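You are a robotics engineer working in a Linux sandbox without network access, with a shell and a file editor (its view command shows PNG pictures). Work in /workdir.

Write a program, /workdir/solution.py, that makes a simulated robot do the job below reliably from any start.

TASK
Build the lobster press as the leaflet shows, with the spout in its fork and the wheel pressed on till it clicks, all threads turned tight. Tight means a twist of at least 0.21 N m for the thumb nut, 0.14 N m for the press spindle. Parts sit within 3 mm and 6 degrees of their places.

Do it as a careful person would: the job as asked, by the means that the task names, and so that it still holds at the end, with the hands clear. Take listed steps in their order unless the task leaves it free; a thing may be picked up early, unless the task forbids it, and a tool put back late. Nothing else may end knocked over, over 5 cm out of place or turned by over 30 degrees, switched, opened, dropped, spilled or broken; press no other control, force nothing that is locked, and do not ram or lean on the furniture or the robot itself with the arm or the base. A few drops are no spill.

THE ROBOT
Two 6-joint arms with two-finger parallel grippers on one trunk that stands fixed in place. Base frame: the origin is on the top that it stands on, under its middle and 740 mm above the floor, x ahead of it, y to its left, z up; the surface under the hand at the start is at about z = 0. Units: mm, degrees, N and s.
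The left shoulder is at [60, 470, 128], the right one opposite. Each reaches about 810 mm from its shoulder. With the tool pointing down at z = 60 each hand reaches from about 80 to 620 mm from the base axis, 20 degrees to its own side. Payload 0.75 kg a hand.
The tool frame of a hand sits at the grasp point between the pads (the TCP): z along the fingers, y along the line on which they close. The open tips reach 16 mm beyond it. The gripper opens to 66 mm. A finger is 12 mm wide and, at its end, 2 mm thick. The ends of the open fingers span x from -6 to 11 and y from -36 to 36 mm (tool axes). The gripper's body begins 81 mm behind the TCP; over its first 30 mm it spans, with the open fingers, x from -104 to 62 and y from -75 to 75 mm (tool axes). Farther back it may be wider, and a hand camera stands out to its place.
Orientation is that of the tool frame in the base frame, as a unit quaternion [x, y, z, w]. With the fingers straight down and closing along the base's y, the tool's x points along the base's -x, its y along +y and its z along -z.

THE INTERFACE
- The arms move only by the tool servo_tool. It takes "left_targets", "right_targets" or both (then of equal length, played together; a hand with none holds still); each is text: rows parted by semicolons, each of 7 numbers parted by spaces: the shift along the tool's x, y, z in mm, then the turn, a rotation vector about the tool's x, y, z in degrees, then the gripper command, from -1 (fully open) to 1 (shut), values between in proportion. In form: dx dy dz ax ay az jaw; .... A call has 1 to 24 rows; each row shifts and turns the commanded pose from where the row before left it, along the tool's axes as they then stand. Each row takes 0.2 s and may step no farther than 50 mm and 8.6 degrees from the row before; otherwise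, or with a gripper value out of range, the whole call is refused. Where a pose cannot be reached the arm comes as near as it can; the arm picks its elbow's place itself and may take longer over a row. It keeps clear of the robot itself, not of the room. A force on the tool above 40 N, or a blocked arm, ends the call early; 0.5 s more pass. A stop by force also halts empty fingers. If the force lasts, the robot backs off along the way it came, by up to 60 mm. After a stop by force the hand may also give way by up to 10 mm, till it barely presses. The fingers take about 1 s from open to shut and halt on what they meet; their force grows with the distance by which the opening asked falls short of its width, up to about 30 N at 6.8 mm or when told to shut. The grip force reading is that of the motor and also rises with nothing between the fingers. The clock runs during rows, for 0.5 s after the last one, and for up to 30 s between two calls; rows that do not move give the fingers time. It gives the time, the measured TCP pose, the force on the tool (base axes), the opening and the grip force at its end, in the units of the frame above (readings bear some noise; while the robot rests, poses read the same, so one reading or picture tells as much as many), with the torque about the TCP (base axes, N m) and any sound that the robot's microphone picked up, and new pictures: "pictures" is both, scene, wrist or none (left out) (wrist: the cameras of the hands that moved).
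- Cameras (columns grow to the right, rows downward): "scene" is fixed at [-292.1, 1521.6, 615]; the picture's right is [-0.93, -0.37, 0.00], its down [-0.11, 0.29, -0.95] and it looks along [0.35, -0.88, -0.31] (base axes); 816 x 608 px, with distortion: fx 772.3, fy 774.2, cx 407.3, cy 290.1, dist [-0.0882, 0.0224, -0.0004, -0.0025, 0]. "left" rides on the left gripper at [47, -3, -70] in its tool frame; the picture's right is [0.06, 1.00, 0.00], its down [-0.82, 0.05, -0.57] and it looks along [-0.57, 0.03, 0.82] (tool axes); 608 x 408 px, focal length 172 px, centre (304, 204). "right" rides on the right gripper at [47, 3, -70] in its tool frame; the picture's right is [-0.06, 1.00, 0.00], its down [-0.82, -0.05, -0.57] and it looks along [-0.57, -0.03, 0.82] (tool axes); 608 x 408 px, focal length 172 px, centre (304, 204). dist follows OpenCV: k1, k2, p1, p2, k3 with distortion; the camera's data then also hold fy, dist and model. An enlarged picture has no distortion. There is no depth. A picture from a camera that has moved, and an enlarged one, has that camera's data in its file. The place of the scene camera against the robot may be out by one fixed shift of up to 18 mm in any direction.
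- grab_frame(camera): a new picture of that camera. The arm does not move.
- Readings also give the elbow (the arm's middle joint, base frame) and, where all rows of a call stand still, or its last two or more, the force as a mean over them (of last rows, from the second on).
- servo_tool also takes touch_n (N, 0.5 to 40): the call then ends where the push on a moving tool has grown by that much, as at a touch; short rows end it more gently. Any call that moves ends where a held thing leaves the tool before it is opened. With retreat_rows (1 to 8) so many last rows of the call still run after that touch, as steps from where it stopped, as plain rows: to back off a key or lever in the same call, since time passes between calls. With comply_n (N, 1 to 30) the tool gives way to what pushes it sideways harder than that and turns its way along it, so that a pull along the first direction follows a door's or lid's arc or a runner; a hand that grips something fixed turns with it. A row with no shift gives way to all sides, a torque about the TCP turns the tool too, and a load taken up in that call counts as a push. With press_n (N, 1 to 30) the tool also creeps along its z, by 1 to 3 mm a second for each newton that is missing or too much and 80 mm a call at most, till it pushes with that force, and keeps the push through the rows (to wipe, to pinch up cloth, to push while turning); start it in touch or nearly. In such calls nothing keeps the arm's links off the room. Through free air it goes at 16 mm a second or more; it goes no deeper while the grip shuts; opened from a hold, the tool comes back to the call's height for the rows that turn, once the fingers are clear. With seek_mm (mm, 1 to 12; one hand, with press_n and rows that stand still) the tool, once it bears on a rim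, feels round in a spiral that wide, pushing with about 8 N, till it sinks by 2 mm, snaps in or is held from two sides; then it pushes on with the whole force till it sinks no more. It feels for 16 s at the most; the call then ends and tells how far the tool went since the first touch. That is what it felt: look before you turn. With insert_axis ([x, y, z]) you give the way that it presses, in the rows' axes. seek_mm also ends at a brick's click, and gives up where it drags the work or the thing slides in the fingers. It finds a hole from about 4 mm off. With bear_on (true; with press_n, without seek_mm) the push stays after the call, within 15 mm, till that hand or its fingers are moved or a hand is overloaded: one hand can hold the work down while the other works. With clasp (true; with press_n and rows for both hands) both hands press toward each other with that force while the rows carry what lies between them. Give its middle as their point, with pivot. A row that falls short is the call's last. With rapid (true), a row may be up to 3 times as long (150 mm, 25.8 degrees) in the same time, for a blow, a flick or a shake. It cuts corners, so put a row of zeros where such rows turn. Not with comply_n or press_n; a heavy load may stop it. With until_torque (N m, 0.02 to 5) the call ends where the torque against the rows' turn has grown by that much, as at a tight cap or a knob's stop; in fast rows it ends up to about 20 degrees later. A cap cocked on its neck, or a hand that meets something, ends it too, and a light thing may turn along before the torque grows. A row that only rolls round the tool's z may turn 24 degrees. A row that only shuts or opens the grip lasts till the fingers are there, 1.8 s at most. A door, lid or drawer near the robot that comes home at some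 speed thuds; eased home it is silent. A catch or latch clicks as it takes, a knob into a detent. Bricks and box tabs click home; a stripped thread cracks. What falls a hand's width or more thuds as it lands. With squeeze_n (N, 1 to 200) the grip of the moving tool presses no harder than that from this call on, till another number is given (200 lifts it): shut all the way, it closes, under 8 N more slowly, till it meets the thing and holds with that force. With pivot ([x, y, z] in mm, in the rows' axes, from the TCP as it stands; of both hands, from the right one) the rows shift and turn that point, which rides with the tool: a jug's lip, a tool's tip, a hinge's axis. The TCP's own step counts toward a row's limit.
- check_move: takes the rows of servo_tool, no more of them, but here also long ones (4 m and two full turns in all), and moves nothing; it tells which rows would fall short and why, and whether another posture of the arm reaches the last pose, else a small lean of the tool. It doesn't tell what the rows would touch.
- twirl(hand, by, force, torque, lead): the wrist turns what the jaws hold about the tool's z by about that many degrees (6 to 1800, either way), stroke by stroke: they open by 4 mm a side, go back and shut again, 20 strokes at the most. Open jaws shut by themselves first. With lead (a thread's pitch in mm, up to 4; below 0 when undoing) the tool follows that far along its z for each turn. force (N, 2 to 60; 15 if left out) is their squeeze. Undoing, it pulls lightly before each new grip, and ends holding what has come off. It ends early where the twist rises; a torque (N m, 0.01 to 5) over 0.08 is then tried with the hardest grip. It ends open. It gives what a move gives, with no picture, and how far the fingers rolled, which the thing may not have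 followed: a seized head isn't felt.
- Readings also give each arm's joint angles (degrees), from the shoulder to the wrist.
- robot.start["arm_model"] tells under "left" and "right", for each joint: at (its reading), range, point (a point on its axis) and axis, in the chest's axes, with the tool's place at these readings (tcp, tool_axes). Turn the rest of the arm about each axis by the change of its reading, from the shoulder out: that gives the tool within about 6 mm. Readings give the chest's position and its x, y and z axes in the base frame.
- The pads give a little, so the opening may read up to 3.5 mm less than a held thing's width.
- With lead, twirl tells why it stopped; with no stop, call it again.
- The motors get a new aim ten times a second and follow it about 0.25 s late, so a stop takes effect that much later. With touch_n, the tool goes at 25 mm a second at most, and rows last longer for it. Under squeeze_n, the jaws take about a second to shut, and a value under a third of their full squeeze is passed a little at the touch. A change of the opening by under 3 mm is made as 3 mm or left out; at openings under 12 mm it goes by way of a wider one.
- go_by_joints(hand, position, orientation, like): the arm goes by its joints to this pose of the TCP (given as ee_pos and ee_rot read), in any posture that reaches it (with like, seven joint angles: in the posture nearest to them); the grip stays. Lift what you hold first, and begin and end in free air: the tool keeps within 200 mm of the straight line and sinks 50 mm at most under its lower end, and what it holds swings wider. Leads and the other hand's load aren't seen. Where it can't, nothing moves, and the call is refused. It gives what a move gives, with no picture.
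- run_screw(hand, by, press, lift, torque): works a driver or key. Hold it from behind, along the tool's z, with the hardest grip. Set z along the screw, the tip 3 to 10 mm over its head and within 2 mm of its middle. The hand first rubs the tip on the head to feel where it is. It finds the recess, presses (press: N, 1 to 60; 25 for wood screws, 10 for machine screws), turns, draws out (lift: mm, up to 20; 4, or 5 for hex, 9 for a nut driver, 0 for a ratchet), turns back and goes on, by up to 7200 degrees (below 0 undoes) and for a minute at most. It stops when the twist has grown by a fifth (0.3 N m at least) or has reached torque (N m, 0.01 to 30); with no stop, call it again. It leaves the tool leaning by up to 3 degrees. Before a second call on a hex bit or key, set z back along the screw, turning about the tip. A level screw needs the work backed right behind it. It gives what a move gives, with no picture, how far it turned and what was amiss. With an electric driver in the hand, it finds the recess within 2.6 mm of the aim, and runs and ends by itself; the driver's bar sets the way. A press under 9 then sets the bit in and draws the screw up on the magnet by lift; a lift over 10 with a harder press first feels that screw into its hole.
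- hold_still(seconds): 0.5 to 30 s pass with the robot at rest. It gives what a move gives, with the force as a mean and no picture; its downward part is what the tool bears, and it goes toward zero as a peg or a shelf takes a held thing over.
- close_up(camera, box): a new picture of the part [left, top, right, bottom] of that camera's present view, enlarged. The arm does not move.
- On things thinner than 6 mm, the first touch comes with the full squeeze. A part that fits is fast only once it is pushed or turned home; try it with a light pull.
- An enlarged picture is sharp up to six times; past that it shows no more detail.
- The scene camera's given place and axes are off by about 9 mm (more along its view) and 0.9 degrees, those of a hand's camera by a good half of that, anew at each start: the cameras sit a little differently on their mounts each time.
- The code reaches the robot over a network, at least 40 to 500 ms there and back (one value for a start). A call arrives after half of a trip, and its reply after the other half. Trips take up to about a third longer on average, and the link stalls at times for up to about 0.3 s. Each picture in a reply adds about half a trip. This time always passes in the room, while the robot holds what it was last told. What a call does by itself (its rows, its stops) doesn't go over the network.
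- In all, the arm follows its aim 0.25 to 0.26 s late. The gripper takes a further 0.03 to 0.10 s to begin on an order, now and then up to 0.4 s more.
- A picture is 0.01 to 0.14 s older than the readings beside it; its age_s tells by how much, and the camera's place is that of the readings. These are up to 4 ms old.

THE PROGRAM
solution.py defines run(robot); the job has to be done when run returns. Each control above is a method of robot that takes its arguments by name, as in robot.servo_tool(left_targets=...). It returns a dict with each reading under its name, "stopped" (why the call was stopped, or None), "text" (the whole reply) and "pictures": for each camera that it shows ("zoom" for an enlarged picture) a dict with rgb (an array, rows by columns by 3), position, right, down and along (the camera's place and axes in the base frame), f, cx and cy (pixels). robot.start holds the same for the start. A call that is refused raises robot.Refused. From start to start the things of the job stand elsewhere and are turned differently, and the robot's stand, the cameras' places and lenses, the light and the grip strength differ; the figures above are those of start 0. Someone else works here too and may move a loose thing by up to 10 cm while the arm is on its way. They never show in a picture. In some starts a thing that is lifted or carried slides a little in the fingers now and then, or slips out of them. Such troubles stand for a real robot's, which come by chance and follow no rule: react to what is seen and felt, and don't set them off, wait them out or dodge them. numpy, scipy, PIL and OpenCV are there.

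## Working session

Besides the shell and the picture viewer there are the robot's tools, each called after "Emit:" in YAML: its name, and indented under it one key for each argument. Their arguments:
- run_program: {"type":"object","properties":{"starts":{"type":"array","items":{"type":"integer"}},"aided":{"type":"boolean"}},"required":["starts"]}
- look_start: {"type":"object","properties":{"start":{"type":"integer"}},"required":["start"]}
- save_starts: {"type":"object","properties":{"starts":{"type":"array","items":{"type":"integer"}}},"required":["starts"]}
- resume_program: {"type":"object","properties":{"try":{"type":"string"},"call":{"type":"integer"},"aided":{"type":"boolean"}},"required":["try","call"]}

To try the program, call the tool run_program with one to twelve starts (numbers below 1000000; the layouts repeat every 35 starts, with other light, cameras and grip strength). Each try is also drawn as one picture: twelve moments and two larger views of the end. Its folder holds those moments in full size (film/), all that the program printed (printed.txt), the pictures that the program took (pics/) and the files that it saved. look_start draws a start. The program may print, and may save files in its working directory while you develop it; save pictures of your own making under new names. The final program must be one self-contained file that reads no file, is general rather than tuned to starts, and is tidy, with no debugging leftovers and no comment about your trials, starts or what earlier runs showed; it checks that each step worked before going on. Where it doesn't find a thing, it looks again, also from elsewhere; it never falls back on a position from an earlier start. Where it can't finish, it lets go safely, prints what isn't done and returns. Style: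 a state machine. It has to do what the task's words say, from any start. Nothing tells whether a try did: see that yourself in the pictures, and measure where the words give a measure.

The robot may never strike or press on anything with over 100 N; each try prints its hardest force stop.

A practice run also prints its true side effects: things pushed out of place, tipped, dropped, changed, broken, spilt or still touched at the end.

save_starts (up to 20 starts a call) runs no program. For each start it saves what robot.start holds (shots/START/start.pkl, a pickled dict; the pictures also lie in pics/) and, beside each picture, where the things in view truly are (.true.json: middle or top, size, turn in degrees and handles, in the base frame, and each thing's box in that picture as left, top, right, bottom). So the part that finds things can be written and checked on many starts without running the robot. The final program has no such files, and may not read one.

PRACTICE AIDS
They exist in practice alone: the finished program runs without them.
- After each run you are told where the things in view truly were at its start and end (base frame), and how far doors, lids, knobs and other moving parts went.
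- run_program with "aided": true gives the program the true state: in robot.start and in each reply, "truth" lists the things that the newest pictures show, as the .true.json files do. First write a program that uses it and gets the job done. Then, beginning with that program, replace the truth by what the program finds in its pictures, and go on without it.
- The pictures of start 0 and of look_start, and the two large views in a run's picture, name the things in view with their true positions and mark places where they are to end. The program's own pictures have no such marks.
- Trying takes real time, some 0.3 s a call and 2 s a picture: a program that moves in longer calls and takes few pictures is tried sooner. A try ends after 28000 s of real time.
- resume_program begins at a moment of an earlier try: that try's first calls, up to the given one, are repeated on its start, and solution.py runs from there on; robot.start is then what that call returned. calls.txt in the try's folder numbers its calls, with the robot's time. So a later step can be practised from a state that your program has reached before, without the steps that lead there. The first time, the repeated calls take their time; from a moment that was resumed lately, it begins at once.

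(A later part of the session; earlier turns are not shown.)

```bash
cd /workdir; cat dev/c_arm.py dev/d_parts.py
```

```text
from b_kin import *


# ------------------------------------------------------------------ the hands

class Trouble(Exception):
    """A step cannot go on as planned."""


def finger_edges(width):
    """The edges of the fingers that the hand's camera sees sharply, in tool axes."""
    lines = []
    for side in (-1, 1):
        ends = [((8.8, -0.07, 16), (-0.75, -0.07, 16), (0, 0, 1), 8),
                ((-0.75, -0.07, 16), (-22.7, 6.06, -43.8), (-1, 0, 0), 30),
                ((8.8, 2, 16), (16, 16.9, -18.8), (1, 0, 0), 20)]
        lines += [(*(np.add([a, b], (0, width / 2, 0)) * (1, side, 1)), out, count) for a, b, out, count in ends]
    return Model(Wire(lines))


def finger_screen(width):
    """What the fingers and their rail hide from the hand's camera, in tool axes."""
    tip = box((-1.4, 9.4), (-0.6, 2.5), (16.6,)) + box((-27,), (6.2, 26), (-54,)) + box((18.5,), (4.5, 22), (-30,))
    root = box((18,), (4.5, 22), (-30,)) + box((31.5,), (6, 27.5), (-48, -60)) + box((-26, 22), (7, 29), (-55, -80))
    blocks = [np.add(corners, (0, width / 2, 0)) * (1, side, 1)
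              for side in (-1, 1) for corners in (tip + box((18,), (7, 26), (-60,)), root)]
    return Model(*(Block(b, step=99) for b in blocks + [box((-30, 30), (-76, 76), (-110, -79))]))


def camera_of(picture):
    axes = np.column_stack([picture["right"], picture["down"], picture["along"]])
    return pose(picture["position"], Rotation.from_matrix(axes).as_matrix())


def between(A, B, step=8.0, degrees=3.0):
    """Poses on the straight way from A to B, without A."""
    d = gap(A, B)
    count = int(max(np.linalg.norm(d[:3]) / step, np.degrees(np.linalg.norm(d[3:])) / degrees)) + 1
    return np.array([nudged(A, d * (k + 1) / count) for k in range(count)])


class Arm:
    """One arm with its gripper and camera. Its poses are true ones: the readings plus the joints' offsets."""

    PLAY = np.radians([0.14, 0.66, 0.44, 0.18, 0.2, 0.24])

    def __init__(self, robot, name):
        self.robot, self.name = robot, name
        self.linkage = Linkage(robot.start["arm_model"][name], np.array(robot.start["chest position"]))
        self.read = self.aim = self.linkage.first
        self.offsets = np.zeros(6)
        self.jaw, self.load, self.clicks = -1.0, None, 0
        self.lens = {key: robot.start["pictures"][name][key] for key in ("f", "cx", "cy")}
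        self.told_mount = inverse(self.linkage.forward(self.read)) @ camera_of(robot.start["pictures"][name])
        self.mount = self.told_mount
        self.note(robot.start)

    @property
    def joints(self):
        return self.read + self.offsets

    @property
    def tool(self):
        return self.linkage.forward(self.joints)

    def note(self, reply):
        name = self.name
        tool = pose(reply[name + "_ee_pos"], Rotation.from_quat(reply[name + "_ee_rot"]).as_matrix())
        q = self.linkage.angles(reply[name + "_joint angles"])
        J = self.linkage.jacobian(q) * np.array([1, 1, 1, 700, 700, 700])[:, None]
        miss = gap(self.linkage.forward(q), tool) * [1, 1, 1, 700, 700, 700]
        self.read = q + np.linalg.solve(J.T @ J + 200.0 ** 2 * np.eye(6), J.T @ miss)
        self.width = reply[name + "_gripper_width"]
        self.torque = np.array(reply[name + "_wrist_torque"])
        sounds = " ".join(line for line in reply["text"].split("\n") if line.startswith("heard"))
        self.clicks += "snap" in sounds or "click" in sounds

    def paced(self, path, speed):
        """Picks joint angles for rows of about `speed` mm, with gentle ends, from a closely spaced path."""
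        path = np.vstack([self.joints, path])
        poses = self.linkage.forward(path)
        steps = np.array([gap(a, b) for a, b in zip(poses, poses[1:])])
        cost = np.maximum(np.linalg.norm(steps[:, :3], axis=1) / speed,
                          np.degrees(np.linalg.norm(steps[:, 3:], axis=1)) / 8.0)
        rows = np.r_[0, np.cumsum(cost + 1e-6)]
        ease = [0.5] if rows[-1] > 1.5 else []
        lengths = np.r_[ease, np.ones(int(np.ceil(rows[-1] - 2 * sum(ease)))), ease]
        at = np.cumsum(lengths) / lengths.sum() * rows[-1]
        return np.column_stack([np.interp(at, rows, joint) for joint in path.T])

    def aims(self, path):
        """Commands that take the joints along the path: each leads its joint by the play that friction leaves."""
        path, lead, aims = path - self.offsets, np.zeros(6), []
        for q, step in zip(path, np.diff(path, axis=0, prepend=[self.read])):
            rate = np.clip(step * len(path) / np.radians(0.1), -1, 1)
            lead = rate + 0.6 * lead * (1 - np.abs(rate))
            aims.append(q + self.PLAY * lead)
        return np.array(aims)

    def play(self, aims, jaws=None, **options):
        """Sends rows through these commanded joint angles; tells whether they were stopped, as options allow."""
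        targets = zip(self.linkage.forward(aims), [self.jaw] * len(aims) if jaws is None else jaws)
        poses, jaws = [self.linkage.forward(self.aim)], []
        for T, jaw in targets:
            way = between(poses[-1], T, 49.5, 8.5)
            poses, jaws = poses + list(way), jaws + [jaw] * len(way)
        for first in range(0, len(jaws), 24):
            rows = []
            for a, b, jaw in zip(poses[first:], poses[first + 1:first + 25], jaws[first:]):
                step = inverse(a) @ b
                rows.append(" ".join(f"{v:.4f}" for v in (*step[:3, 3], *np.degrees(turn_of(step[:3, :3])), jaw)))
            reply = self.robot.servo_tool(**{self.name + "_targets": ";".join(rows)}, **options)
            self.note(reply)
            self.jaw, self.aim = jaws[first + len(rows) - 1], self.linkage.solve(poses[first + len(rows)])
            stop = reply["stopped"] or next((s for s in reply["text"].split("\n") if "out of reach" in s), None)
            if stop:
                self.aim = self.aim_after_stop(poses[first:first + 25], stop)
                if "left the tool" in stop:
                    self.let_go()
                    raise Trouble(f"a part slipped out of the {self.name} hand")
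                if not options:
                    raise Trouble(f"the {self.name} arm did not get through: {stop}")
                return True
        return False

    def let_go(self):
        """Notes that the load has left the hand here."""
        if self.load:
            self.load.thing.T = self.tool @ self.load.T
        self.load = None

    def aim_after_stop(self, poses, reason):
        if "on the row's line" not in reason:
            return self.read
        way = np.vstack([between(a, b, 0.3) for a, b in zip(poses, poses[1:])])
        miss = np.linalg.norm(way[:, :3, 3] - self.linkage.forward(self.read)[:3, 3], axis=1)
        return self.linkage.solve(way[miss.argmin()])

    def follow(self, path, speed=46.0, free=True, **options):
        """Moves along closely spaced joint angles. In free air, what is left over tells where the command lies."""
        aims, expected = self.aims(self.paced(path, speed)), self.read
        for aim in aims:
            expected = np.clip(expected, aim - self.PLAY, aim + self.PLAY)
        stop = self.play(aims, **options)
        if free and not stop:
            far = np.abs(path[-1] - path[0]).max() > 0.1
            self.aim = self.aim + (0.8 if far else 0.55) * np.clip(self.read - expected, -0.02, 0.02)
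        return stop

    def go(self, T, speed=30.0, **options):
        """Moves straight to a pose."""
        return self.follow(self.linkage.solve(between(self.tool, T)), speed, **options)

    def feel(self, T, touch, free=False):
        """Moves slowly toward a pose, on past the joints' own friction, till it is there or something is in the way."""
        for _ in range(12):
            before = self.tool
            if not self.go(T, 15, free=free, touch_n=touch) or np.linalg.norm(gap(before, self.tool)[:3]) < 1:
                break

    def settle(self, T, within=0.7, point=(0, 0, 0), tries=4):
        """Corrects the pose till this point of the tool lies within so many mm of its place, sideways above all."""
        for _ in range(tries):
            miss = apply(T, point) - apply(self.tool, point)
            if np.linalg.norm(miss * [1, 1, 0.4]) < within and np.linalg.norm(gap(self.tool, T)[3:]) < 0.012:
                return
            self.go(T)

    def grip(self, width):
        """Opens or shuts the fingers to a width while the arm stands still."""
        self.play([self.aim], [1 - width / 33.0])

    def press(self, force, rows, **options):
        """Bears on what the hand touches for so many still rows."""
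        self.play([self.aim] * rows, press_n=force, **options)
        self.aim = self.read

    def window(self, points, margin=6.0):
        """The part of the camera's picture that holds these points, in the picture's own proportions."""
        c = apply(inverse(self.tool @ self.mount), points)
        half = np.array([self.lens["cx"], self.lens["cy"]])
        pixels = np.clip(half + self.lens["f"] * c[:, :2] / np.maximum(c[:, 2:], 5), 0, 2 * half)
        low, high = pixels.min(0) - margin, pixels.max(0) + margin
        size = half * np.clip(((high - low) / (2 * half)).max(), 0.2, 1)
        middle = np.clip((low + high) / 2, size, 2 * half - size)
        return [int(round(v)) for v in (*(middle - size), *(middle + size))]

    def look(self, points=None):
        """A new picture from the hand's camera, whole or enlarged on these points."""
        if points is None:
            return self.view(self.robot.grab_frame(camera=self.name)["pictures"][self.name])
        return self.view(self.robot.close_up(camera=self.name, box=self.window(points))["pictures"]["zoom"])

    def view(self, picture):
        read = self.linkage.solve(camera_of(picture) @ inverse(self.told_mount))
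        view = View(picture, None)
        view.arm, view.read, view.fingers = self, read, finger_screen(self.width)
        return self.place(view)

    def place(self, view):
        """Sets where the view's camera and fingers were, by what is now known of the arm."""
        view.tool = self.linkage.forward(view.read + self.offsets)
        view.camera, view.screens = view.tool @ self.mount, [(view.fingers, view.tool)]
        return view
from c_arm import *


# ------------------------------------------------------------------ the parts

SHARP = True
PLATE_TOP, ROD_SPAN, ROD_TOP = 22.0, 85.0, 184.0
TRAY_FLOOR = 4.0
BRASS, STEEL = (0.35, 9), (-0.42, 0.3)


class Solid:
    """Something to keep clear of: a box with three half sizes, or with two, a rectangle swept round a circle."""

    def __init__(self, centre, half, R=None, circle=0.0):
        self.frame, self.half, self.circle = pose(centre, R), np.array(half, float), circle
        self.back = inverse(self.frame)

    def distance(self, points):
        p = apply(self.back, points)
        if len(self.half) == 2:
            p = np.stack([np.hypot(p[..., 0], p[..., 1]) - self.circle, p[..., 2]], -1)
        out = np.abs(p) - self.half
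        return np.linalg.norm(np.maximum(out, 0), axis=-1) + np.minimum(out.max(-1), 0)

    def skin(self):
        axes = [np.linspace(-h, h, int(h / 10) + 2) for h in self.half]
        if len(axes) == 3:
            return apply(self.frame, box(*axes))
        radius = self.circle + self.half[0]
        ring = [radius * level(a) for a in np.linspace(0, 360, 4 * int(radius / 16 + 2), endpoint=False)]
        return apply(self.frame, [p + z * UP for p in ring for z in axes[1]])


def drum(radius, low, high, x=0.0, y=0.0):
    return Solid((x, y, (low + high) / 2), (radius, (high - low) / 2))


def tube(inner, outer, low, high):
    return Solid((0, 0, (low + high) / 2), ((outer - inner) / 2, (high - low) / 2), circle=(outer + inner) / 2)


def cuboid(x, y, z):
    ranges = np.array([x, y, z], float)
    return Solid(ranges.mean(1), np.abs(ranges[:, 1] - ranges[:, 0]) / 2)


class Kind:
    """A kind of thing: its look, the room it takes (its main body first), its colour's range from blue to red,
    the turn in degrees after which it looks the same (0 if it is round) and its weight in N."""

    def __init__(self, name, shapes, solids, warmth=(-9, 9), period=0, weight=0.0):
        self.name, self.solids, self.warmth, self.period, self.weight = name, solids, warmth, period, weight
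        self.skin = np.vstack([s.skin() for s in solids])
        self.corners = np.array(box(*zip(self.skin.min(0), self.skin.max(0))))
        self.middle = self.corners.mean(0)
        self.size = np.linalg.norm(self.skin - self.middle, axis=1).max()
        self.model = Model(*shapes, ball=(self.middle, self.size + 5))

    def rests(self, tilts):
        """Poses at all headings in which the thing lies on the origin, tipped over by these angles."""
        poses = []
        for tilt in tilts:
            R = about((0, 1, 0), tilt)
            T = pose(-R @ self.middle * [1, 1, 0] - UP * (self.skin @ R[2]).min(), R)
            span = 360 if tilt % 180 else self.period
            count = int(np.radians(span) * self.size / 8) + 1
            poses += [upright((0, 0, 0), span * k / count) @ T for k in range(count)]
        return poses


def gable(frame, length, thickness, shoulder, height, ridge):
    """A lug with a chamfered top."""
    corners = box((-thickness, thickness), (-length, length), (0, shoulder))
    return Block(corners + box((-ridge, ridge), (1.7 - length, length - 1.7), (height,)), frame, step=3)


def base_kind():
    plate = Block(box((-104.6, 104.6), (-60.5, 60.5), (7.9, PLATE_TOP - 4.8)), step=6, margin=2, rounding=4.8)
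    lugs = [gable(upright(level(a) * 50.75 + UP * PLATE_TOP, a), 8, 3.8, 6.5, 10, 2) for a in (45, 135, 218, -38)]
    fork = [gable(pose((x, -56, PLATE_TOP)), 6, 2.9, 16.3, 20, 1.3) for x in (-10.5, 10.5)]
    rod = [(3.9, PLATE_TOP, SHARP), (3.9, 171.2, SHARP), (3.9, ROD_TOP - 2), (2.9, ROD_TOP, SHARP), (0, ROD_TOP)]
    ends = (-ROD_SPAN, ROD_SPAN)
    solids = [cuboid((-110, 110), (-66, 66), (0, PLATE_TOP)), tube(47, 56, 0, 32), cuboid((-14, 14), (-62, -50), (0, 42))]
    return Kind("base", [plate, *lugs, *fork, *(Lathe(rod, pose((x, 0, 0))) for x in ends)],
                solids + [drum(4, 0, ROD_TOP, x) for x in ends], period=360)


def pot_kind():
    body = Lathe([(0, 0), (46, 0, SHARP), (46, 62, SHARP), (43, 62, SHARP), (43, 4), (0, 4)])
    handle = Block(box((-4.4, 4.4), (47.5, 72), (44.5, 57.3)), margin=1, step=2.5, rounding=2)
    spout = Lathe([(5.7, 46), (5.7, 68), (0, 68)], pose((0, 0, 15), about((1, 0, 0), 90)))
    solids = [tube(43, 46, 0, 62), cuboid((-6, 6), (46, 73), (43, 60)), cuboid((-6, 6), (-84, -46), (6, 22))]
    return Kind("pot", [body, handle, spout], solids, BRASS, weight=3.4)


def basket_kind():
    body = Lathe([(0, 0), (41.5, 0, SHARP), (41.5, 84, SHARP), (38.3, 84, SHARP), (38.3, 50), (0, 50)])
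    return Kind("basket", [body], [tube(38.3, 41.5, 0, 84), drum(39, 0, 60)], weight=3.3)


def plunger_kind():
    body = Lathe([(0, 0), (37, 0, SHARP), (37, 4, SHARP), (11, 7.6, SHARP), (11, 41), (10.4, 41.6, SHARP), (0, 41.6)])
    return Kind("plunger", [body], [drum(37, 0, 7), drum(11, 0, 42)], STEEL, weight=2.0)


def column_kind():
    foot = [(4.4, 1.6, SHARP), (6, 0, SHARP), (12.5, 0, SHARP), (12.5, 8, SHARP), (8.5, 11), (10.8, 16), (8.7, 21),
            (9.6, 44)]
    head = [(p[0], 135 - p[1], *p[2:]) for p in foot[::-1]]
    return Kind("column", [Lathe(foot + [(9.9, 67.5)] + head + [foot[0][:2]])], [drum(12.5, 0, 135)], BRASS,
                weight=3.6)


def yoke_kind():
    def boss(x, radius, height, bore, mouth):
        return Lathe([(bore, 1.5), (mouth, 0, SHARP), (radius, 0, SHARP), (radius, height, SHARP),
                      (mouth, height, SHARP), (bore, height - 1.5, SHARP), (bore, 1.5)], pose((x, 0, 0)), step=3)

    ends = (-ROD_SPAN, ROD_SPAN)
    bars = [Block(box((15 * s, 76 * s), (-8.5, 8.5), (0.8, 13.4)), margin=3, keep=lambda a: abs(a[0]) > 0.5)
            for s in (-1, 1)]
    bosses = [boss(0, 19.8, 22, 6.4, 8), *(boss(x, 14, 14, 4.5, 6) for x in ends)]
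    solids = [drum(19.8, 0, 22), cuboid(ends, (-8.5, 8.5), (0, 14)), *(drum(14, 0, 14, x) for x in ends)]
    return Kind("yoke", bosses + bars, solids, STEEL, 180, 4.5)


def nut_kind():
    body = Lathe([(0, 0), (13.7, 0, SHARP), (13.7, 15), (13.2, 15), (13.2, 16, SHARP), (11.15, 16, SHARP), (0, 16)],
                 step=2.5)
    return Kind("nut", [body, Dome(11.15, 11.3, 16)], [drum(14, 0, 16), drum(10, 16, 27.5)], BRASS, weight=1.0)


def spindle_kind():
    shaft = [(0, 0), (3.8, 0), (5, 1.2, SHARP), (5, 34.4), (5.9, 36), (5, 46), (5, 47)]
    collar = [(14.8, 47, SHARP), (14.8, 63), (14.1, 64, SHARP)]
    peg = [(3.9, 64, SHARP), (3.9, 78.5, SHARP), (2.4, 80, SHARP), (0, 80)]
    solids = [drum(15, 47, 64), drum(5, 0, 47), drum(4, 64, 80)]
    return Kind("spindle", [Lathe(shaft + collar + peg, step=2.5)], solids, STEEL, weight=1.5)


def wheel_kind():
    hub = Lathe([(0, 0), (11.8, 0, SHARP), (11.8, 28.5), (11, 29.3, SHARP), (0, 29.3)], step=3)
    spokes = [Lathe([(2.6, 11.8), (2.6, 36)], pose((0, 0, 15), about(UP, a) @ about((0, 1, 0), 90)))
              for a in range(0, 360, 60)]
    return Kind("wheel", [hub, Torus(40, 4, 15), *spokes], [drum(12, 0, 30), drum(46, 11, 19)], BRASS, 60, 2.5)


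def tray_kind(name, period, shapes=(), solids=()):
    corners = np.array([(125, 135, 13), (-125, 135, 13), (-125, -135, 13), (125, -135, 13)])
    sides = list(zip(corners, np.roll(corners, -1, 0)))
    rim = Wire([(a + 0.06 * (b - a), b + 0.06 * (a - b), unit(np.cross(b - a, UP)), 25) for a, b in sides])
    walls = [Solid((a + b) / 2 * (0.985, 0.985, 0.55), np.abs(b - a) / 2 + (2.5, 2.5, 7)) for a, b in sides]
    return Kind(name, [rim, *shapes], [cuboid((-124, 124), (-134, 134), (0, TRAY_FLOOR)), *walls, *solids],
                period=period)


def drainer_kind():
    rests = [((x - 4, x + 4), (-17, 27), (TRAY_FLOOR, 14)) for x in (-50, 50)]
    socket = Lathe([(12.5, TRAY_FLOOR), (12.5, 34, SHARP), (5.5, 34, SHARP), (5.5, 20)], pose((75, 90, 0)))
    return tray_kind("drainer", 360, [socket, *(Block(box(*r), keep=lambda a: abs(a[1]) > 0.5) for r in rests)],
                     [*(cuboid(*r) for r in rests), drum(12.5, 0, 34, 75, 90), *(drum(4, 0, 34, x, 90) for x in (-75, 0))])


def leaflet_kind():
    board = [(x, y + dy, z) for x in (-210, 210) for y, z in ((-95, 2), (36, 265)) for dy in (0, 1)]
    foot = Block(box((-210, 210), (-90, 96), (0, 2)), keep=lambda a: False)
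    slab = Solid((0, -12, 124), (210, 20, 147), about((1, 0, 0), -26.5))
    return Kind("leaflet", [Block(board, step=10), foot], [slab, cuboid((-210, 210), (-10, 96), (0, 130))], period=360)


TRAY, DRAINER, LEAFLET = tray_kind("tray", 180), drainer_kind(), leaflet_kind()
BASE, POT, BASKET, PLUNGER, COLUMN = base_kind(), pot_kind(), basket_kind(), plunger_kind(), column_kind()
YOKE, NUT, SPINDLE, WHEEL = yoke_kind(), nut_kind(), spindle_kind(), wheel_kind()


class Group:
    """Several things seen as one model in a given frame."""

    def __init__(self, things, frame):
        self.members = [(thing.kind.model, inverse(frame) @ thing.T) for thing in things]

    def all_edges(self, eye):
        parts = []
        for model, T in self.members:
            points, sight, outward = model.all_edges(apply(inverse(T), eye))
            parts.append((apply(T, points), sight @ T[:3, :3].T, outward @ T[:3, :3].T))
        return tuple(np.vstack(column) for column in zip(*parts))

    def hides(self, points, eye):
        hidden = np.zeros(len(points), bool)
        for model, T in self.members:
            hidden[~hidden] = model.hides(apply(inverse(T), points[~hidden]), apply(inverse(T), eye))
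        return hidden


class Thing:
    """A thing in the room, at its pose."""

    def __init__(self, kind, T):
        self.kind, self.T = kind, T

    @property
    def middle(self):
        return apply(self.T, self.kind.middle)

    @property
    def skin(self):
        return apply(self.T, self.kind.skin)

    @property
    def surroundings(self):
        return self.middle + (self.skin - self.middle) * (1.15 + 8 / self.kind.size)

    @property
    def bounds(self):
        corners = apply(self.T, self.kind.corners)
        return corners.min(0), corners.max(0)

    @property
    def tilt(self):
        return angle(self.T[:3, 2], UP)

    @property
    def core(self):
        return apply(self.T, self.kind.solids[0].frame[:3, 3])

    def distance(self, points):
        local = apply(inverse(self.T), points)
        return np.min([solid.distance(local) for solid in self.kind.solids], axis=0)
```

```bash
cd /workdir; cat dev/e_room.py dev/f_calib.py dev/g_find.py
```

```text
from d_parts import *


# ------------------------------------------------------------------ keeping clear

def hand_balls(width):
    """Balls (x, y, z, radius in tool axes) that together hold the hand."""
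    finger = [(14, (1, 4, 7), 1.7), (9, (0, 4, 7.5), 2.3), (2, (-2.5, 3, 8.5), 3.4), (-7, (-4, 3, 9), 5),
              (-19, (-7, 2, 10), 6.8), (-33, (-10, 2, 13), 8.5), (-50, (-14, 3, 20), 11), (-68, (-14, 2, 18), 12)]
    balls = [(x, side * (width / 2 + 0.1 * (16 - z) + r - 0.4), z, r)
             for side in (-1, 1) for z, xs, r in finger for x in xs]
    balls += [(x, y, -95, 19) for x in (-14, 14) for y in (-60, -36, -12, 12, 36, 60)]
    balls += [(x, 0, -116, 29) for x in (-78, -50)] + [(-93, y, z, 14) for y in (-14, 14) for z in (-103, -129)]
    balls += [(51, 0, -73, 14), (38, 0, -80, 14)] + [(0, 0, z, 42) for z in (-135, -168, -200)]
    return np.array(balls)


def arm_balls(arm):
    """A few large balls, in the room's axes, that together hold an arm's forearm and hand."""
    elbow, wrist, tool = arm.linkage.chain(arm.joints)
    hand = np.array([(0, 0, -25, 55), (0, 0, -90, 85), (-65, 0, -115, 50), (0, 0, -160, 55)])
    return np.vstack([np.c_[apply(tool, hand[:, :3]), hand[:, 3]], np.c_[np.linspace(wrist, elbow, 6), [50] * 6]])


UNSEEN = Thing(Kind("unseen", [], [cuboid((130, 600), (-400, 450), (0, ROD_TOP)),
                                   cuboid((590, 700), (-400, 450), (0, 270))]), np.eye(4))


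class Room:
    """The things on the counter, those still to be found, the hand's poses at mishaps, and ways for the arms."""

    def __init__(self, arms):
        stands = [drum(75, 0, 150, *arm.linkage.shoulder[:2]) for arm in arms] + [drum(50, 0, 400, 10)]
        walls = [cuboid((730, 760), (-600, 600), (0, 700)), cuboid((-100, 740), (-625, -595), (0, 700))]
        self.arms, self.things = arms, [Thing(Kind("room", [], stands + walls), np.eye(4)), UNSEEN]
        self.missing, self.mishaps = [], []

    @property
    def safe_height(self):
        """How high a hand has to be to pass over whatever is still to be found."""
        return max((thing.kind.corners[:, 2].max() + 45 for thing in self.missing), default=0.0)

    def but(self, *skip):
        return [thing for thing in self.things if thing not in skip]

    def floor(self, point):
        """The height of what bears a thing at this point."""
        on_tray = any(t.kind in (TRAY, DRAINER) and t.distance(point * [1, 1, 0]) < 0.5 for t in self.things)
        return TRAY_FLOOR * on_tray

    def lose(self, thing):
        if thing in self.things:
            self.things.remove(thing)
            self.missing.append(thing)

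    def gaps(self, arm, joints, width=None, skip=(), load=None):
        """For each posture, how far each ball of the arm and each point of a load (in tool axes) is from everything."""
        elbow, wrist, tool = arm.linkage.chain(joints)
        balls = hand_balls(arm.width if width is None else width)
        if load is not None:
            balls = np.vstack([balls, np.c_[load, np.zeros(len(load))]])
        points = balls[:, :3] @ np.swapaxes(tool[:, :3, :3], 1, 2) + tool[:, None, :3, 3]
        forearm = wrist[:, None] + np.linspace(0.15, 1, 6)[:, None] * (elbow - wrist)[:, None]
        corner = arm.linkage.shoulder + arm.linkage.upper * (spun(2, joints[:, 0]) @ spun(1, joints[:, 1]))[..., 2]
        points, radii = np.concatenate([points, forearm, corner[:, None]], 1), np.r_[balls[:, 3], [38] * 6, 22]
        gaps = np.minimum(points[..., 2] - radii, 40)
        radii = np.broadcast_to(radii, gaps.shape)
        for thing in self.things:
            near = ((points + radii[..., None] > thing.bounds[0] - 40)
                    & (points - radii[..., None] < thing.bounds[1] + 40)).all(-1)
            if thing not in skip and near.any():
                gaps[near] = np.minimum(gaps[near], thing.distance(points[near]) - radii[near])
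        for other in self.arms:
            if other is not arm and other not in skip and np.abs(points[..., 1] - other.tool[1, 3]).min() < 280:
                for *centre, radius in arm_balls(other):
                    gaps = np.minimum(gaps, np.linalg.norm(points - centre, axis=-1) - radii - radius)
        return gaps

    def clearance(self, arm, joints, width=None, skip=(), load=None):
        return self.gaps(arm, joints, width, skip, load).min(1)

    def margin(self, arm, joints):
        """The least clearance of the arm and its load over these postures."""
        skip, load = ((arm.load.thing,), apply(arm.load.T, arm.load.thing.kind.skin)) if arm.load else ((), None)
        return self.clearance(arm, joints, None, skip, load).min()

    def way(self, arm, T):
        """Joint angles for a way to this pose: up, across and down, as low as keeps well clear."""
        linkage, ends = arm.linkage, (arm.tool, T)
        at_ends = self.margin(arm, linkage.solve(np.array(ends))) - 1.5
        best = (-np.inf, -np.inf, None)
        for height in np.arange(np.clip(min(E[2, 3] for E in ends), self.safe_height, 439), 440, 35):
            up, down = (linkage.solve(between(E, raised(linkage, E, height))) for E in ends)
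            across = np.linspace(up[-1], down[-1], int(np.abs(down[-1] - up[-1]).max() / 0.02) + 2)
            path = np.vstack([up, across, down[::-1], linkage.solve(T)])
            legs, clear = self.margin(arm, np.vstack([up[::2], down[::2]])), self.margin(arm, across[::2])
            if np.abs(np.diff(path, axis=0)).max() < 0.5:
                worst = min(clear, legs if legs < at_ends else np.inf, 12)
                best = max(best, (worst, clear, path), key=lambda option: option[:2])
            if best[0] >= 4 and best[1] >= 24:
                break
        if best[0] < 4:
            raise Trouble(f"the {arm.name} arm finds no clear way")
        return best[2]

    def travel(self, arm, T):
        arm.follow(self.way(arm, T), 36.0 if arm.load else 46.0)

    def park(self, arm):
        """Takes an arm to its own side, high above the counter."""
        rest = pose(arm.linkage.shoulder * [1, 0.95, 0] + [290, 0, 280], facing(0))
        if apart(arm.tool, rest)[0] > 30:
            self.travel(arm, rest)

    def use(self, arm):
        """Makes room for an arm."""
        for other in self.arms:
            if other is not arm:
                self.park(other)

    def vantage(self, arm, point, distance, yaw=0.0, lean=10.0, roll=0.0):
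        """A free pose, as like the given one as can be, from which the camera sees the point beyond the fingers.

        The yaw counts from the line between the arm's shoulder and the point.
        """
        outward = heading(point - arm.linkage.shoulder)
        options = [(y, t, r, d) for y in (0, -20, 20, -45, 45) for t in (0, 10, -10, 22, 35, 50)
                   for r in (0, -30, 30) for d in (0, 40, 90)]
        axes = np.array([facing(outward + yaw + y, lean + t) @ about(UP, roll + r) for y, t, r, _ in options])
        poses = np.array([pose(point - R @ (arm.mount[:3, 3] + UP * (distance + option[3])), R)
                          for R, option in zip(axes, options)])
        joints = arm.linkage.solve(poses)
        cost = arm.linkage.strain(joints) + (np.abs(options) / [60, 30, 90, 80]).sum(1)
        for k in np.argsort(cost)[:np.isfinite(cost).sum()]:
            if poses[k, 2, 3] > self.safe_height and self.clearance(arm, joints[k:k + 1], None, self.arms)[0] > 30:
                return poses[k]
        return None

    def watch(self, arm, point, area, *posture):
        """Takes the camera to a vantage; gives a list with its picture of the area, empty if there is no such place."""
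        T = self.vantage(arm, point, *posture)
        if T is None:
            return []
        self.use(arm)
        self.travel(arm, T)
        return [arm.look(area)]


def raised(linkage, T, height):
    """The pose lifted to at least this height, and drawn toward the shoulder as far as the reach asks."""
    rise = max(height - T[2, 3], 0.0)
    wrist = T[:3, 3] - linkage.hand * T[:3, 2] - linkage.shoulder
    reach = max(0.96 * (linkage.upper + linkage.fore), np.linalg.norm(wrist))
    beyond = np.hypot(*wrist[:2]) - np.sqrt(max(reach ** 2 - (wrist[2] + rise) ** 2, 150.0 ** 2))
    return shifted(T, UP * rise - level(heading(wrist)) * max(beyond, 0.0))
from e_room import *


# ------------------------------------------------------------------ calibration

def brass(view, points):
    """How yellow the picture is at these points."""
    red, green, blue = view.sample(view.tone, view.pixels(points)[None])[0].T
    return float(np.mean(np.minimum(red, green + 0.15) - blue))


def rotated(R, information, pull):
    """Information and pull about a nudge, in other axes."""
    both = np.kron(np.eye(2), R)
    return both @ information @ both.T, both @ pull


class Calibration:
    """Finds the joints' offsets and the cameras' mounts from pictures of the fingers and of the press base."""

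    OFFSETS = np.radians([1.5, 0.8, 0.8, 2.0, 2.0, 2.0])
    POSTURES = [(400, 0, 20, 0), (330, 55, 32, -45), (330, -55, 32, 45), (350, 0, 50, 0), (310, 0, 12, 150),
                (310, 0, 20, -100)]

    def __init__(self, room, base):
        self.room, self.arms, self.base, self.views, self.mounts = room, room.arms, base, [], {}

    def run(self):
        """Looks at the base with each hand from many sides, and checks that all the pictures agree."""
        for arm in self.arms:
            arm.offsets = np.zeros(6)
            arm.go(lifted(arm.tool, max(0.0, 270 - arm.tool[2, 3])))
            self.find_mount(arm, arm.look())
        for arm in self.arms:
            for posture in self.POSTURES:
                point = self.base.T[:3, 3] + 40 * UP
                for view in self.room.watch(arm, point, self.base.skin if self.views else around(point, 190, 190), *posture):
                    if self.views:
                        self.add(view, 44, range(-8, 9, 4))
                    else:
                        self.add(view, 150, range(0, 180, 6))
            if sum(view.arm is arm for view in self.views) < 4:
                raise Trouble(f"the {arm.name} camera does not find the base")
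        self.polish()
        if any(view.share < 0.4 or apart(view.camera @ view.base, self.base.T)[0] > 4.5 for view in self.views):
            raise Trouble("the pictures of the base do not agree")

    def find_mount(self, arm, view):
        """Sets the camera's mount by where the fingers show in its picture."""
        view.camera, view.screens = arm.told_mount, []
        shifts = np.array(box(*[np.arange(-18, 18.1, 2)] * 3))
        model = finger_edges(arm.width)
        start = pose(shifts[sweep(view, model, np.eye(4), shifts, 2).argmax()])
        fit = refine([view], model, start, belief(6, 0.5), expected=np.eye(4))
        if fit.share < 0.5:
            raise Trouble(f"the {arm.name} camera does not show the fingers")
        arm.mount = inverse(fit.T) @ arm.told_mount
        self.mounts[arm] = inverse(fit.T), 0.3 * fit.information + belief(6, 0.5)

    def add(self, view, reach, yaws):
        """Looks for the base in a new view, so far round its supposed place, and uses the view if it shows."""
        poses = [self.base.T @ upright((0, 0, 0), yaw) for yaw in yaws]
        step = 4 if reach < 60 else 8
        fit = search(view, BASE.model, poses, lattice(reach, step), step, belief(12, 3), keep=3 if reach < 60 else 6)
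        if fit.share < 0.5 or fit.count < 100:
            return
        prongs = np.array([(x, -56, 40) for x in (-10.5, 10.5)])
        turned = fit.T @ upright((0, 0, 0), 180)
        if not self.views and brass(view, apply(turned, prongs)) > brass(view, apply(fit.T, prongs)):
            fit = refine([view], BASE.model, turned, belief(12, 3), spreads=(3, 2, 1.5, 1.2))
        if not self.views:
            self.base.T = upright(fit.T[:3, 3] * [1, 1, 0], heading(fit.T[:3, 0]))
        self.record(view, fit)
        self.views.append(view)
        self.solve()

    def record(self, view, fit):
        """Keeps the base's pose before the camera, and how sure it is, given the camera's own small jitter."""
        view.base = inverse(view.camera) @ fit.T
        information, pull = rotated(view.camera[:3, :3].T, 0.25 * fit.information, 0.25 * fit.pull)
        arm = np.eye(6)
        arm[:3, 3:] = np.cross(view.base[:3, 3], np.eye(3))
        damping = np.linalg.inv(np.eye(6) + information @ arm @ np.linalg.inv(belief(0.3, 0.06)) @ arm.T)
        view.information, view.pull, view.share = damping @ information, damping @ pull, fit.share

    def polish(self):
        """Measures all views again from the present solution."""
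        for spreads in ((4, 2.5, 1.5, 1.2), (2, 1.2)):
            for view in self.views:
                self.record(view, refine([view], BASE.model, self.base.T, belief(3, 0.7), spreads=spreads))
            self.solve()

    def solve(self):
        for _ in range(4):
            size = 12 * len(self.arms) + 3
            H, g = np.diag(np.full(size, 1e-6)), np.zeros(size)
            for i, arm in enumerate(self.arms):
                joints, mount = slice(12 * i, 12 * i + 6), slice(12 * i + 6, 12 * i + 12)
                found, information = self.mounts[arm]
                H[joints, joints] += np.diag(self.OFFSETS ** -2)
                g[joints] -= arm.offsets * self.OFFSETS ** -2
                H[mount, mount] += information
                g[mount] += information @ gap(arm.mount @ inverse(arm.told_mount), found)
            for view in self.views:
                i = self.arms.index(view.arm)
                columns = np.r_[12 * i:12 * i + 12, size - 3:size]
                miss = self.miss(view, np.zeros(15))
                J = np.column_stack([self.miss(view, d) - miss for d in 1e-5 * np.eye(15)]) / 1e-5
                H[np.ix_(columns, columns)] += J.T @ view.information @ J
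                g[columns] += J.T @ (view.pull - view.information @ miss)
            d = np.linalg.solve(H, g)
            for i, arm in enumerate(self.arms):
                arm.offsets, arm.mount, base = self.changed(arm, np.r_[d[12 * i:12 * i + 12], d[-3:]])
            self.base.T = base
        for view in self.views:
            view.arm.place(view)

    def changed(self, arm, d):
        mount = nudged(arm.mount @ inverse(arm.told_mount), d[6:12]) @ arm.told_mount
        return arm.offsets + d[:6], mount, nudged(self.base.T, np.r_[d[12:14], 0, 0, 0, d[14]])

    def miss(self, view, d):
        offsets, mount, base = self.changed(view.arm, d)
        return gap(view.base, inverse(view.arm.linkage.forward(view.read + offsets) @ mount) @ base)
from f_calib import *


# ------------------------------------------------------------------ finding things

SURE, CLEAR, FAINT = 0.45, 0.33, 0.22
LAID_OUT = {SPINDLE: (0, 92)}
FALLEN = {SPINDLE: (0, 92), COLUMN: (0, 90), NUT: (0, 90)}


def screens(things):
    return [(thing.kind.model, thing.T) for thing in things]


def grade(views, kind, T, others):
    """How well the pictures bear out a thing at this pose, by its edges and its colour: from 0 to 1."""
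    clear, colours, whole = [], [], 1
    for view in views:
        _, _, pixels, normals = view.outline(kind.model, T, screens(others))
        if len(pixels) > 3:
            strength = view.contrast(pixels, normals, 7)
            edge, beside = strength[:, 6:9].max(1), strength[:, [0, 1, 2, 3, 4, 10, 11, 12, 13, 14]].mean(1)
            clear.append(np.maximum(edge - 0.8 * beside - 0.01, 0) / (edge + 0.03))
            inside = view.sample(view.tone, (pixels - 2.5 * normals)[None])[0]
            colours.append(inside[:, 0] - inside[:, 2])
            whole = max(whole, len(view.outline(kind.model, T, whole=True)[0]))
    if not clear:
        return 0.0
    clear, colours = np.concatenate(clear), np.concatenate(colours)
    fitting = np.mean((colours > kind.warmth[0]) & (colours < kind.warmth[1]))
    return float(clear.sum() / max(len(clear), 0.6 * whole) * min(fitting / 0.7, 1))


def candidates(view, kind, rests, region, step):
    """Scores and poses at which the picture's edges suggest the thing, the best two for each tile and rest."""
    low, high = region[:, :2].min(0), region[:, :2].max(0)
    counts = np.ceil((high - low) / max(140.0, 1.5 * kind.size)).astype(int)
    size = (high - low) / counts
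    shifts = lattice(size.max() / 2, step)
    shifts = shifts[(np.abs(shifts[:, :2]) < size / 2 + step).all(1)]
    found = []
    for index in np.ndindex(*counts):
        centre = np.r_[low + size * (np.array(index) + 0.5), 0]
        seen = shifts[view.inside(view.pixels(centre + shifts + UP * (rests[-1][2, 3] + 10)), -kind.size / 4)]
        for T in rests if len(seen) else ():
            T = shifted(T, centre)
            scores = sweep(view, kind.model, T, seen, step, 80)
            for _ in range(2):
                found.append((scores.max(), shifted(T, seen[scores.argmax()]), view))
                scores = np.where(np.linalg.norm(seen - seen[scores.argmax()], axis=1) < 20, -1, scores)
    return found


def handle_first(view, T):
    """A pot's pose, turned about its axis to where its edges fit and its handle is of brass."""
    def merit(U):
        shine = brass(view, apply(U, [(0, y, 58) for y in (55, 60, 65)]))
        return sweep(view, POT.model, U, np.zeros((1, 3)), 4)[0] + 0.1 * np.clip(shine, 0, 0.9)

    return max((T @ upright((0, 0, 0), yaw) for yaw in range(0, 360, 4)), key=merit)


def hunt(views, kind, rests, region, others, prior):
    """Grades and things of this kind, the best first, that rest in one of these ways within a region."""
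    def free(T):
        return all(other.distance(Thing(kind, T).core) > -4.5 for other in others)

    step = np.clip(kind.size / 16, 4, 10)
    tried, graded = [], []
    for _, T, view in sorted((c for v in views for c in candidates(v, kind, rests, region, step)), key=lambda c: -c[0]):
        if any(np.linalg.norm(gap(T, U) * [1, 1, 1, *[kind.size] * 3]) < 3 * step for U in tried) or not free(T):
            continue
        tried.append(T)
        spreads = np.geomspace(np.clip(step * view.f / view.local(T[:3, 3])[2], 3, 10), 2, 4)
        near = refine([view], kind.model, T, prior, screens(others), spreads).T
        if kind is POT:
            T = near = handle_first(view, near)
        near = refine(views, kind.model, near, prior, screens(others), (5, 3, 2, 1.5), expected=T).T
        if free(near):
            graded.append((grade(views, kind, near, others), Thing(kind, near)))
        if len(tried) == 8:
            break
    return sorted(graded, key=lambda option: -option[0])


def explain(views, things):
    """Takes the edges of known things out of the search for others."""
    for view in views:
        edge_maps(view)
        view.clear &= ~view.covered(screens(things))


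class Lookout:
    """Finds the things on the counter with the hands' cameras."""

    SPOTS = np.array(box((130, 320, 510, 650), range(-450, 510, 190), (0,)), float)
    SIDES = {"left": (310, TRAY, (POT, BASKET, WHEEL, PLUNGER)),
             "right": (-200, DRAINER, (COLUMN, COLUMN, YOKE, NUT, NUT, SPINDLE))}

    def __init__(self, room):
        self.room = room

    def nearest_arm(self, point):
        return min(self.room.arms, key=lambda arm: np.linalg.norm(point - arm.linkage.shoulder))

    def overview(self, arm, yaw):
        """Pictures of an arm's side of the counter, and of the leaflet behind it."""
        def watch(point, area, distance, lean):
            return self.room.watch(arm, point, area, distance, yaw - heading(point - arm.linkage.shoulder), lean)

        y = self.SIDES[arm.name][0]
        points = np.array([(270, y, 10), (410, y, 10), (550, y, 10)], float)
        views = [view for p, lean in zip(points, (0, 5, 25)) for view in watch(p, around(p, 90, 190), 350, lean)]
        return views, watch(np.array([580, 0.4 * y + 30, 70]), None, 400, 40)

    def survey(self, yaw):
        """Finds the leaflet, the trays and the parts; parts that do not show well stay on the list of the missing."""
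        room, flat = self.room, belief(20, 0.1, 8, 0.5)
        pictures = {arm: self.overview(arm, yaw) for arm in room.arms[::-1]}
        facing_us = [upright((0, 0, 0), a) for a in range(-120, -59, 3)]
        found = hunt([view for _, far in pictures.values() for view in far], LEAFLET, facing_us,
                     around((620, 50, 0), 80, 220), [], flat)
        if not found or found[0][0] < CLEAR:
            raise Trouble("the leaflet does not show")
        room.things = room.but(UNSEEN) + [found[0][1]]
        sides = [(*self.SIDES[arm.name], views) for arm, (views, _) in pictures.items()]
        wanted = [[Thing(kind, pose((360, y, 0))) for kind in kinds] for y, _, kinds, _ in sides]
        room.missing = sum(wanted, [])
        for y, tray, _, views in sides:
            explain(views, room.things)
            for mark, thing in hunt(views, tray, tray.rests([0]), around((360, y, 0), 90, 90), [], flat)[:1]:
                room.things += [thing] if mark > CLEAR else []
                explain(views, room.things[-1:])
        return [(thing, views) for things, (*_, views) in zip(wanted, sides) for thing in things]

    def pick_out(self, thing, views):
        """Looks for a part in the pictures of the survey, and closer where these leave doubt."""
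        kind = thing.kind
        rests = [lifted(T, TRAY_FLOOR) for T in kind.rests(LAID_OUT.get(kind, [0]))]
        prior = belief(10, 6, 10, 4) if kind in (YOKE, WHEEL, SPINDLE) else belief(10, 1, 10, 2)
        found = hunt(views, kind, rests, around(thing.T[:3, 3] + [40, 0, 0], 230, 200), self.room.things, prior)
        if found and found[0][0] > SURE:
            self.accept(thing, found[0][1].T)
        else:
            self.follow_up(thing, found, [])
        if thing in self.room.things:
            explain(views, [thing])

    def accept(self, thing, T):
        thing.T = T
        self.room.missing.remove(thing)
        self.room.things.append(thing)

    def hunt_near(self, views, kind, point, reach, heights):
        rests = [lifted(T, z) for z in heights for T in kind.rests(FALLEN.get(kind, [0]))]
        return hunt(views, kind, rests, around(point, reach, reach), self.room.things, belief(8, 5, 8, 4))

    def pinpoint(self, thing, point, heights):
        """Looks closely from two sides for a missing thing near a point; tells whether it is there."""
        arm, area = self.nearest_arm(point), around(point, thing.kind.size + 35, thing.kind.size + 35)
        views = [view for yaw in (-40, 40) for view in self.room.watch(arm, point, area, 240, yaw, 15)]
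        for mark, found in self.hunt_near(views, thing.kind, point, 40, heights)[:1]:
            if mark > CLEAR:
                self.accept(thing, found.T)
        return thing in self.room.things

    def follow_up(self, thing, found, rejected):
        """Looks closely at the two best new leads; tells whether the thing is at one of them."""
        looks = 0
        for mark, lead in found:
            if mark > FAINT and looks < 2 and all(np.linalg.norm(lead.middle - other) > 30 for other in rejected):
                if self.pinpoint(thing, lead.middle, [max(lead.bounds[0][2], 0)]):
                    return True
                rejected.append(lead.middle)
                looks += 1
        return False

    def find(self, thing, base):
        """Searches the counter for a missing thing, from where it last was outward, and again from another side."""
        last = thing.middle * [1, 1, 0]
        for yaw in (0, 55):
            rejected = []
            for spot in [last, *sorted(self.SPOTS, key=lambda spot: np.linalg.norm(spot - last))]:
                views = self.room.watch(self.nearest_arm(spot), spot, around(spot, 130, 130), 330, yaw)
                explain(views, self.room.things)
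                heights = [TRAY_FLOOR, PLATE_TOP] if base.distance(spot) < 120 else [TRAY_FLOOR]
                if self.follow_up(thing, self.hunt_near(views, thing.kind, spot, 130, heights), rejected):
                    return
        raise Trouble(f"the {thing.kind.name} is nowhere to be seen")
```

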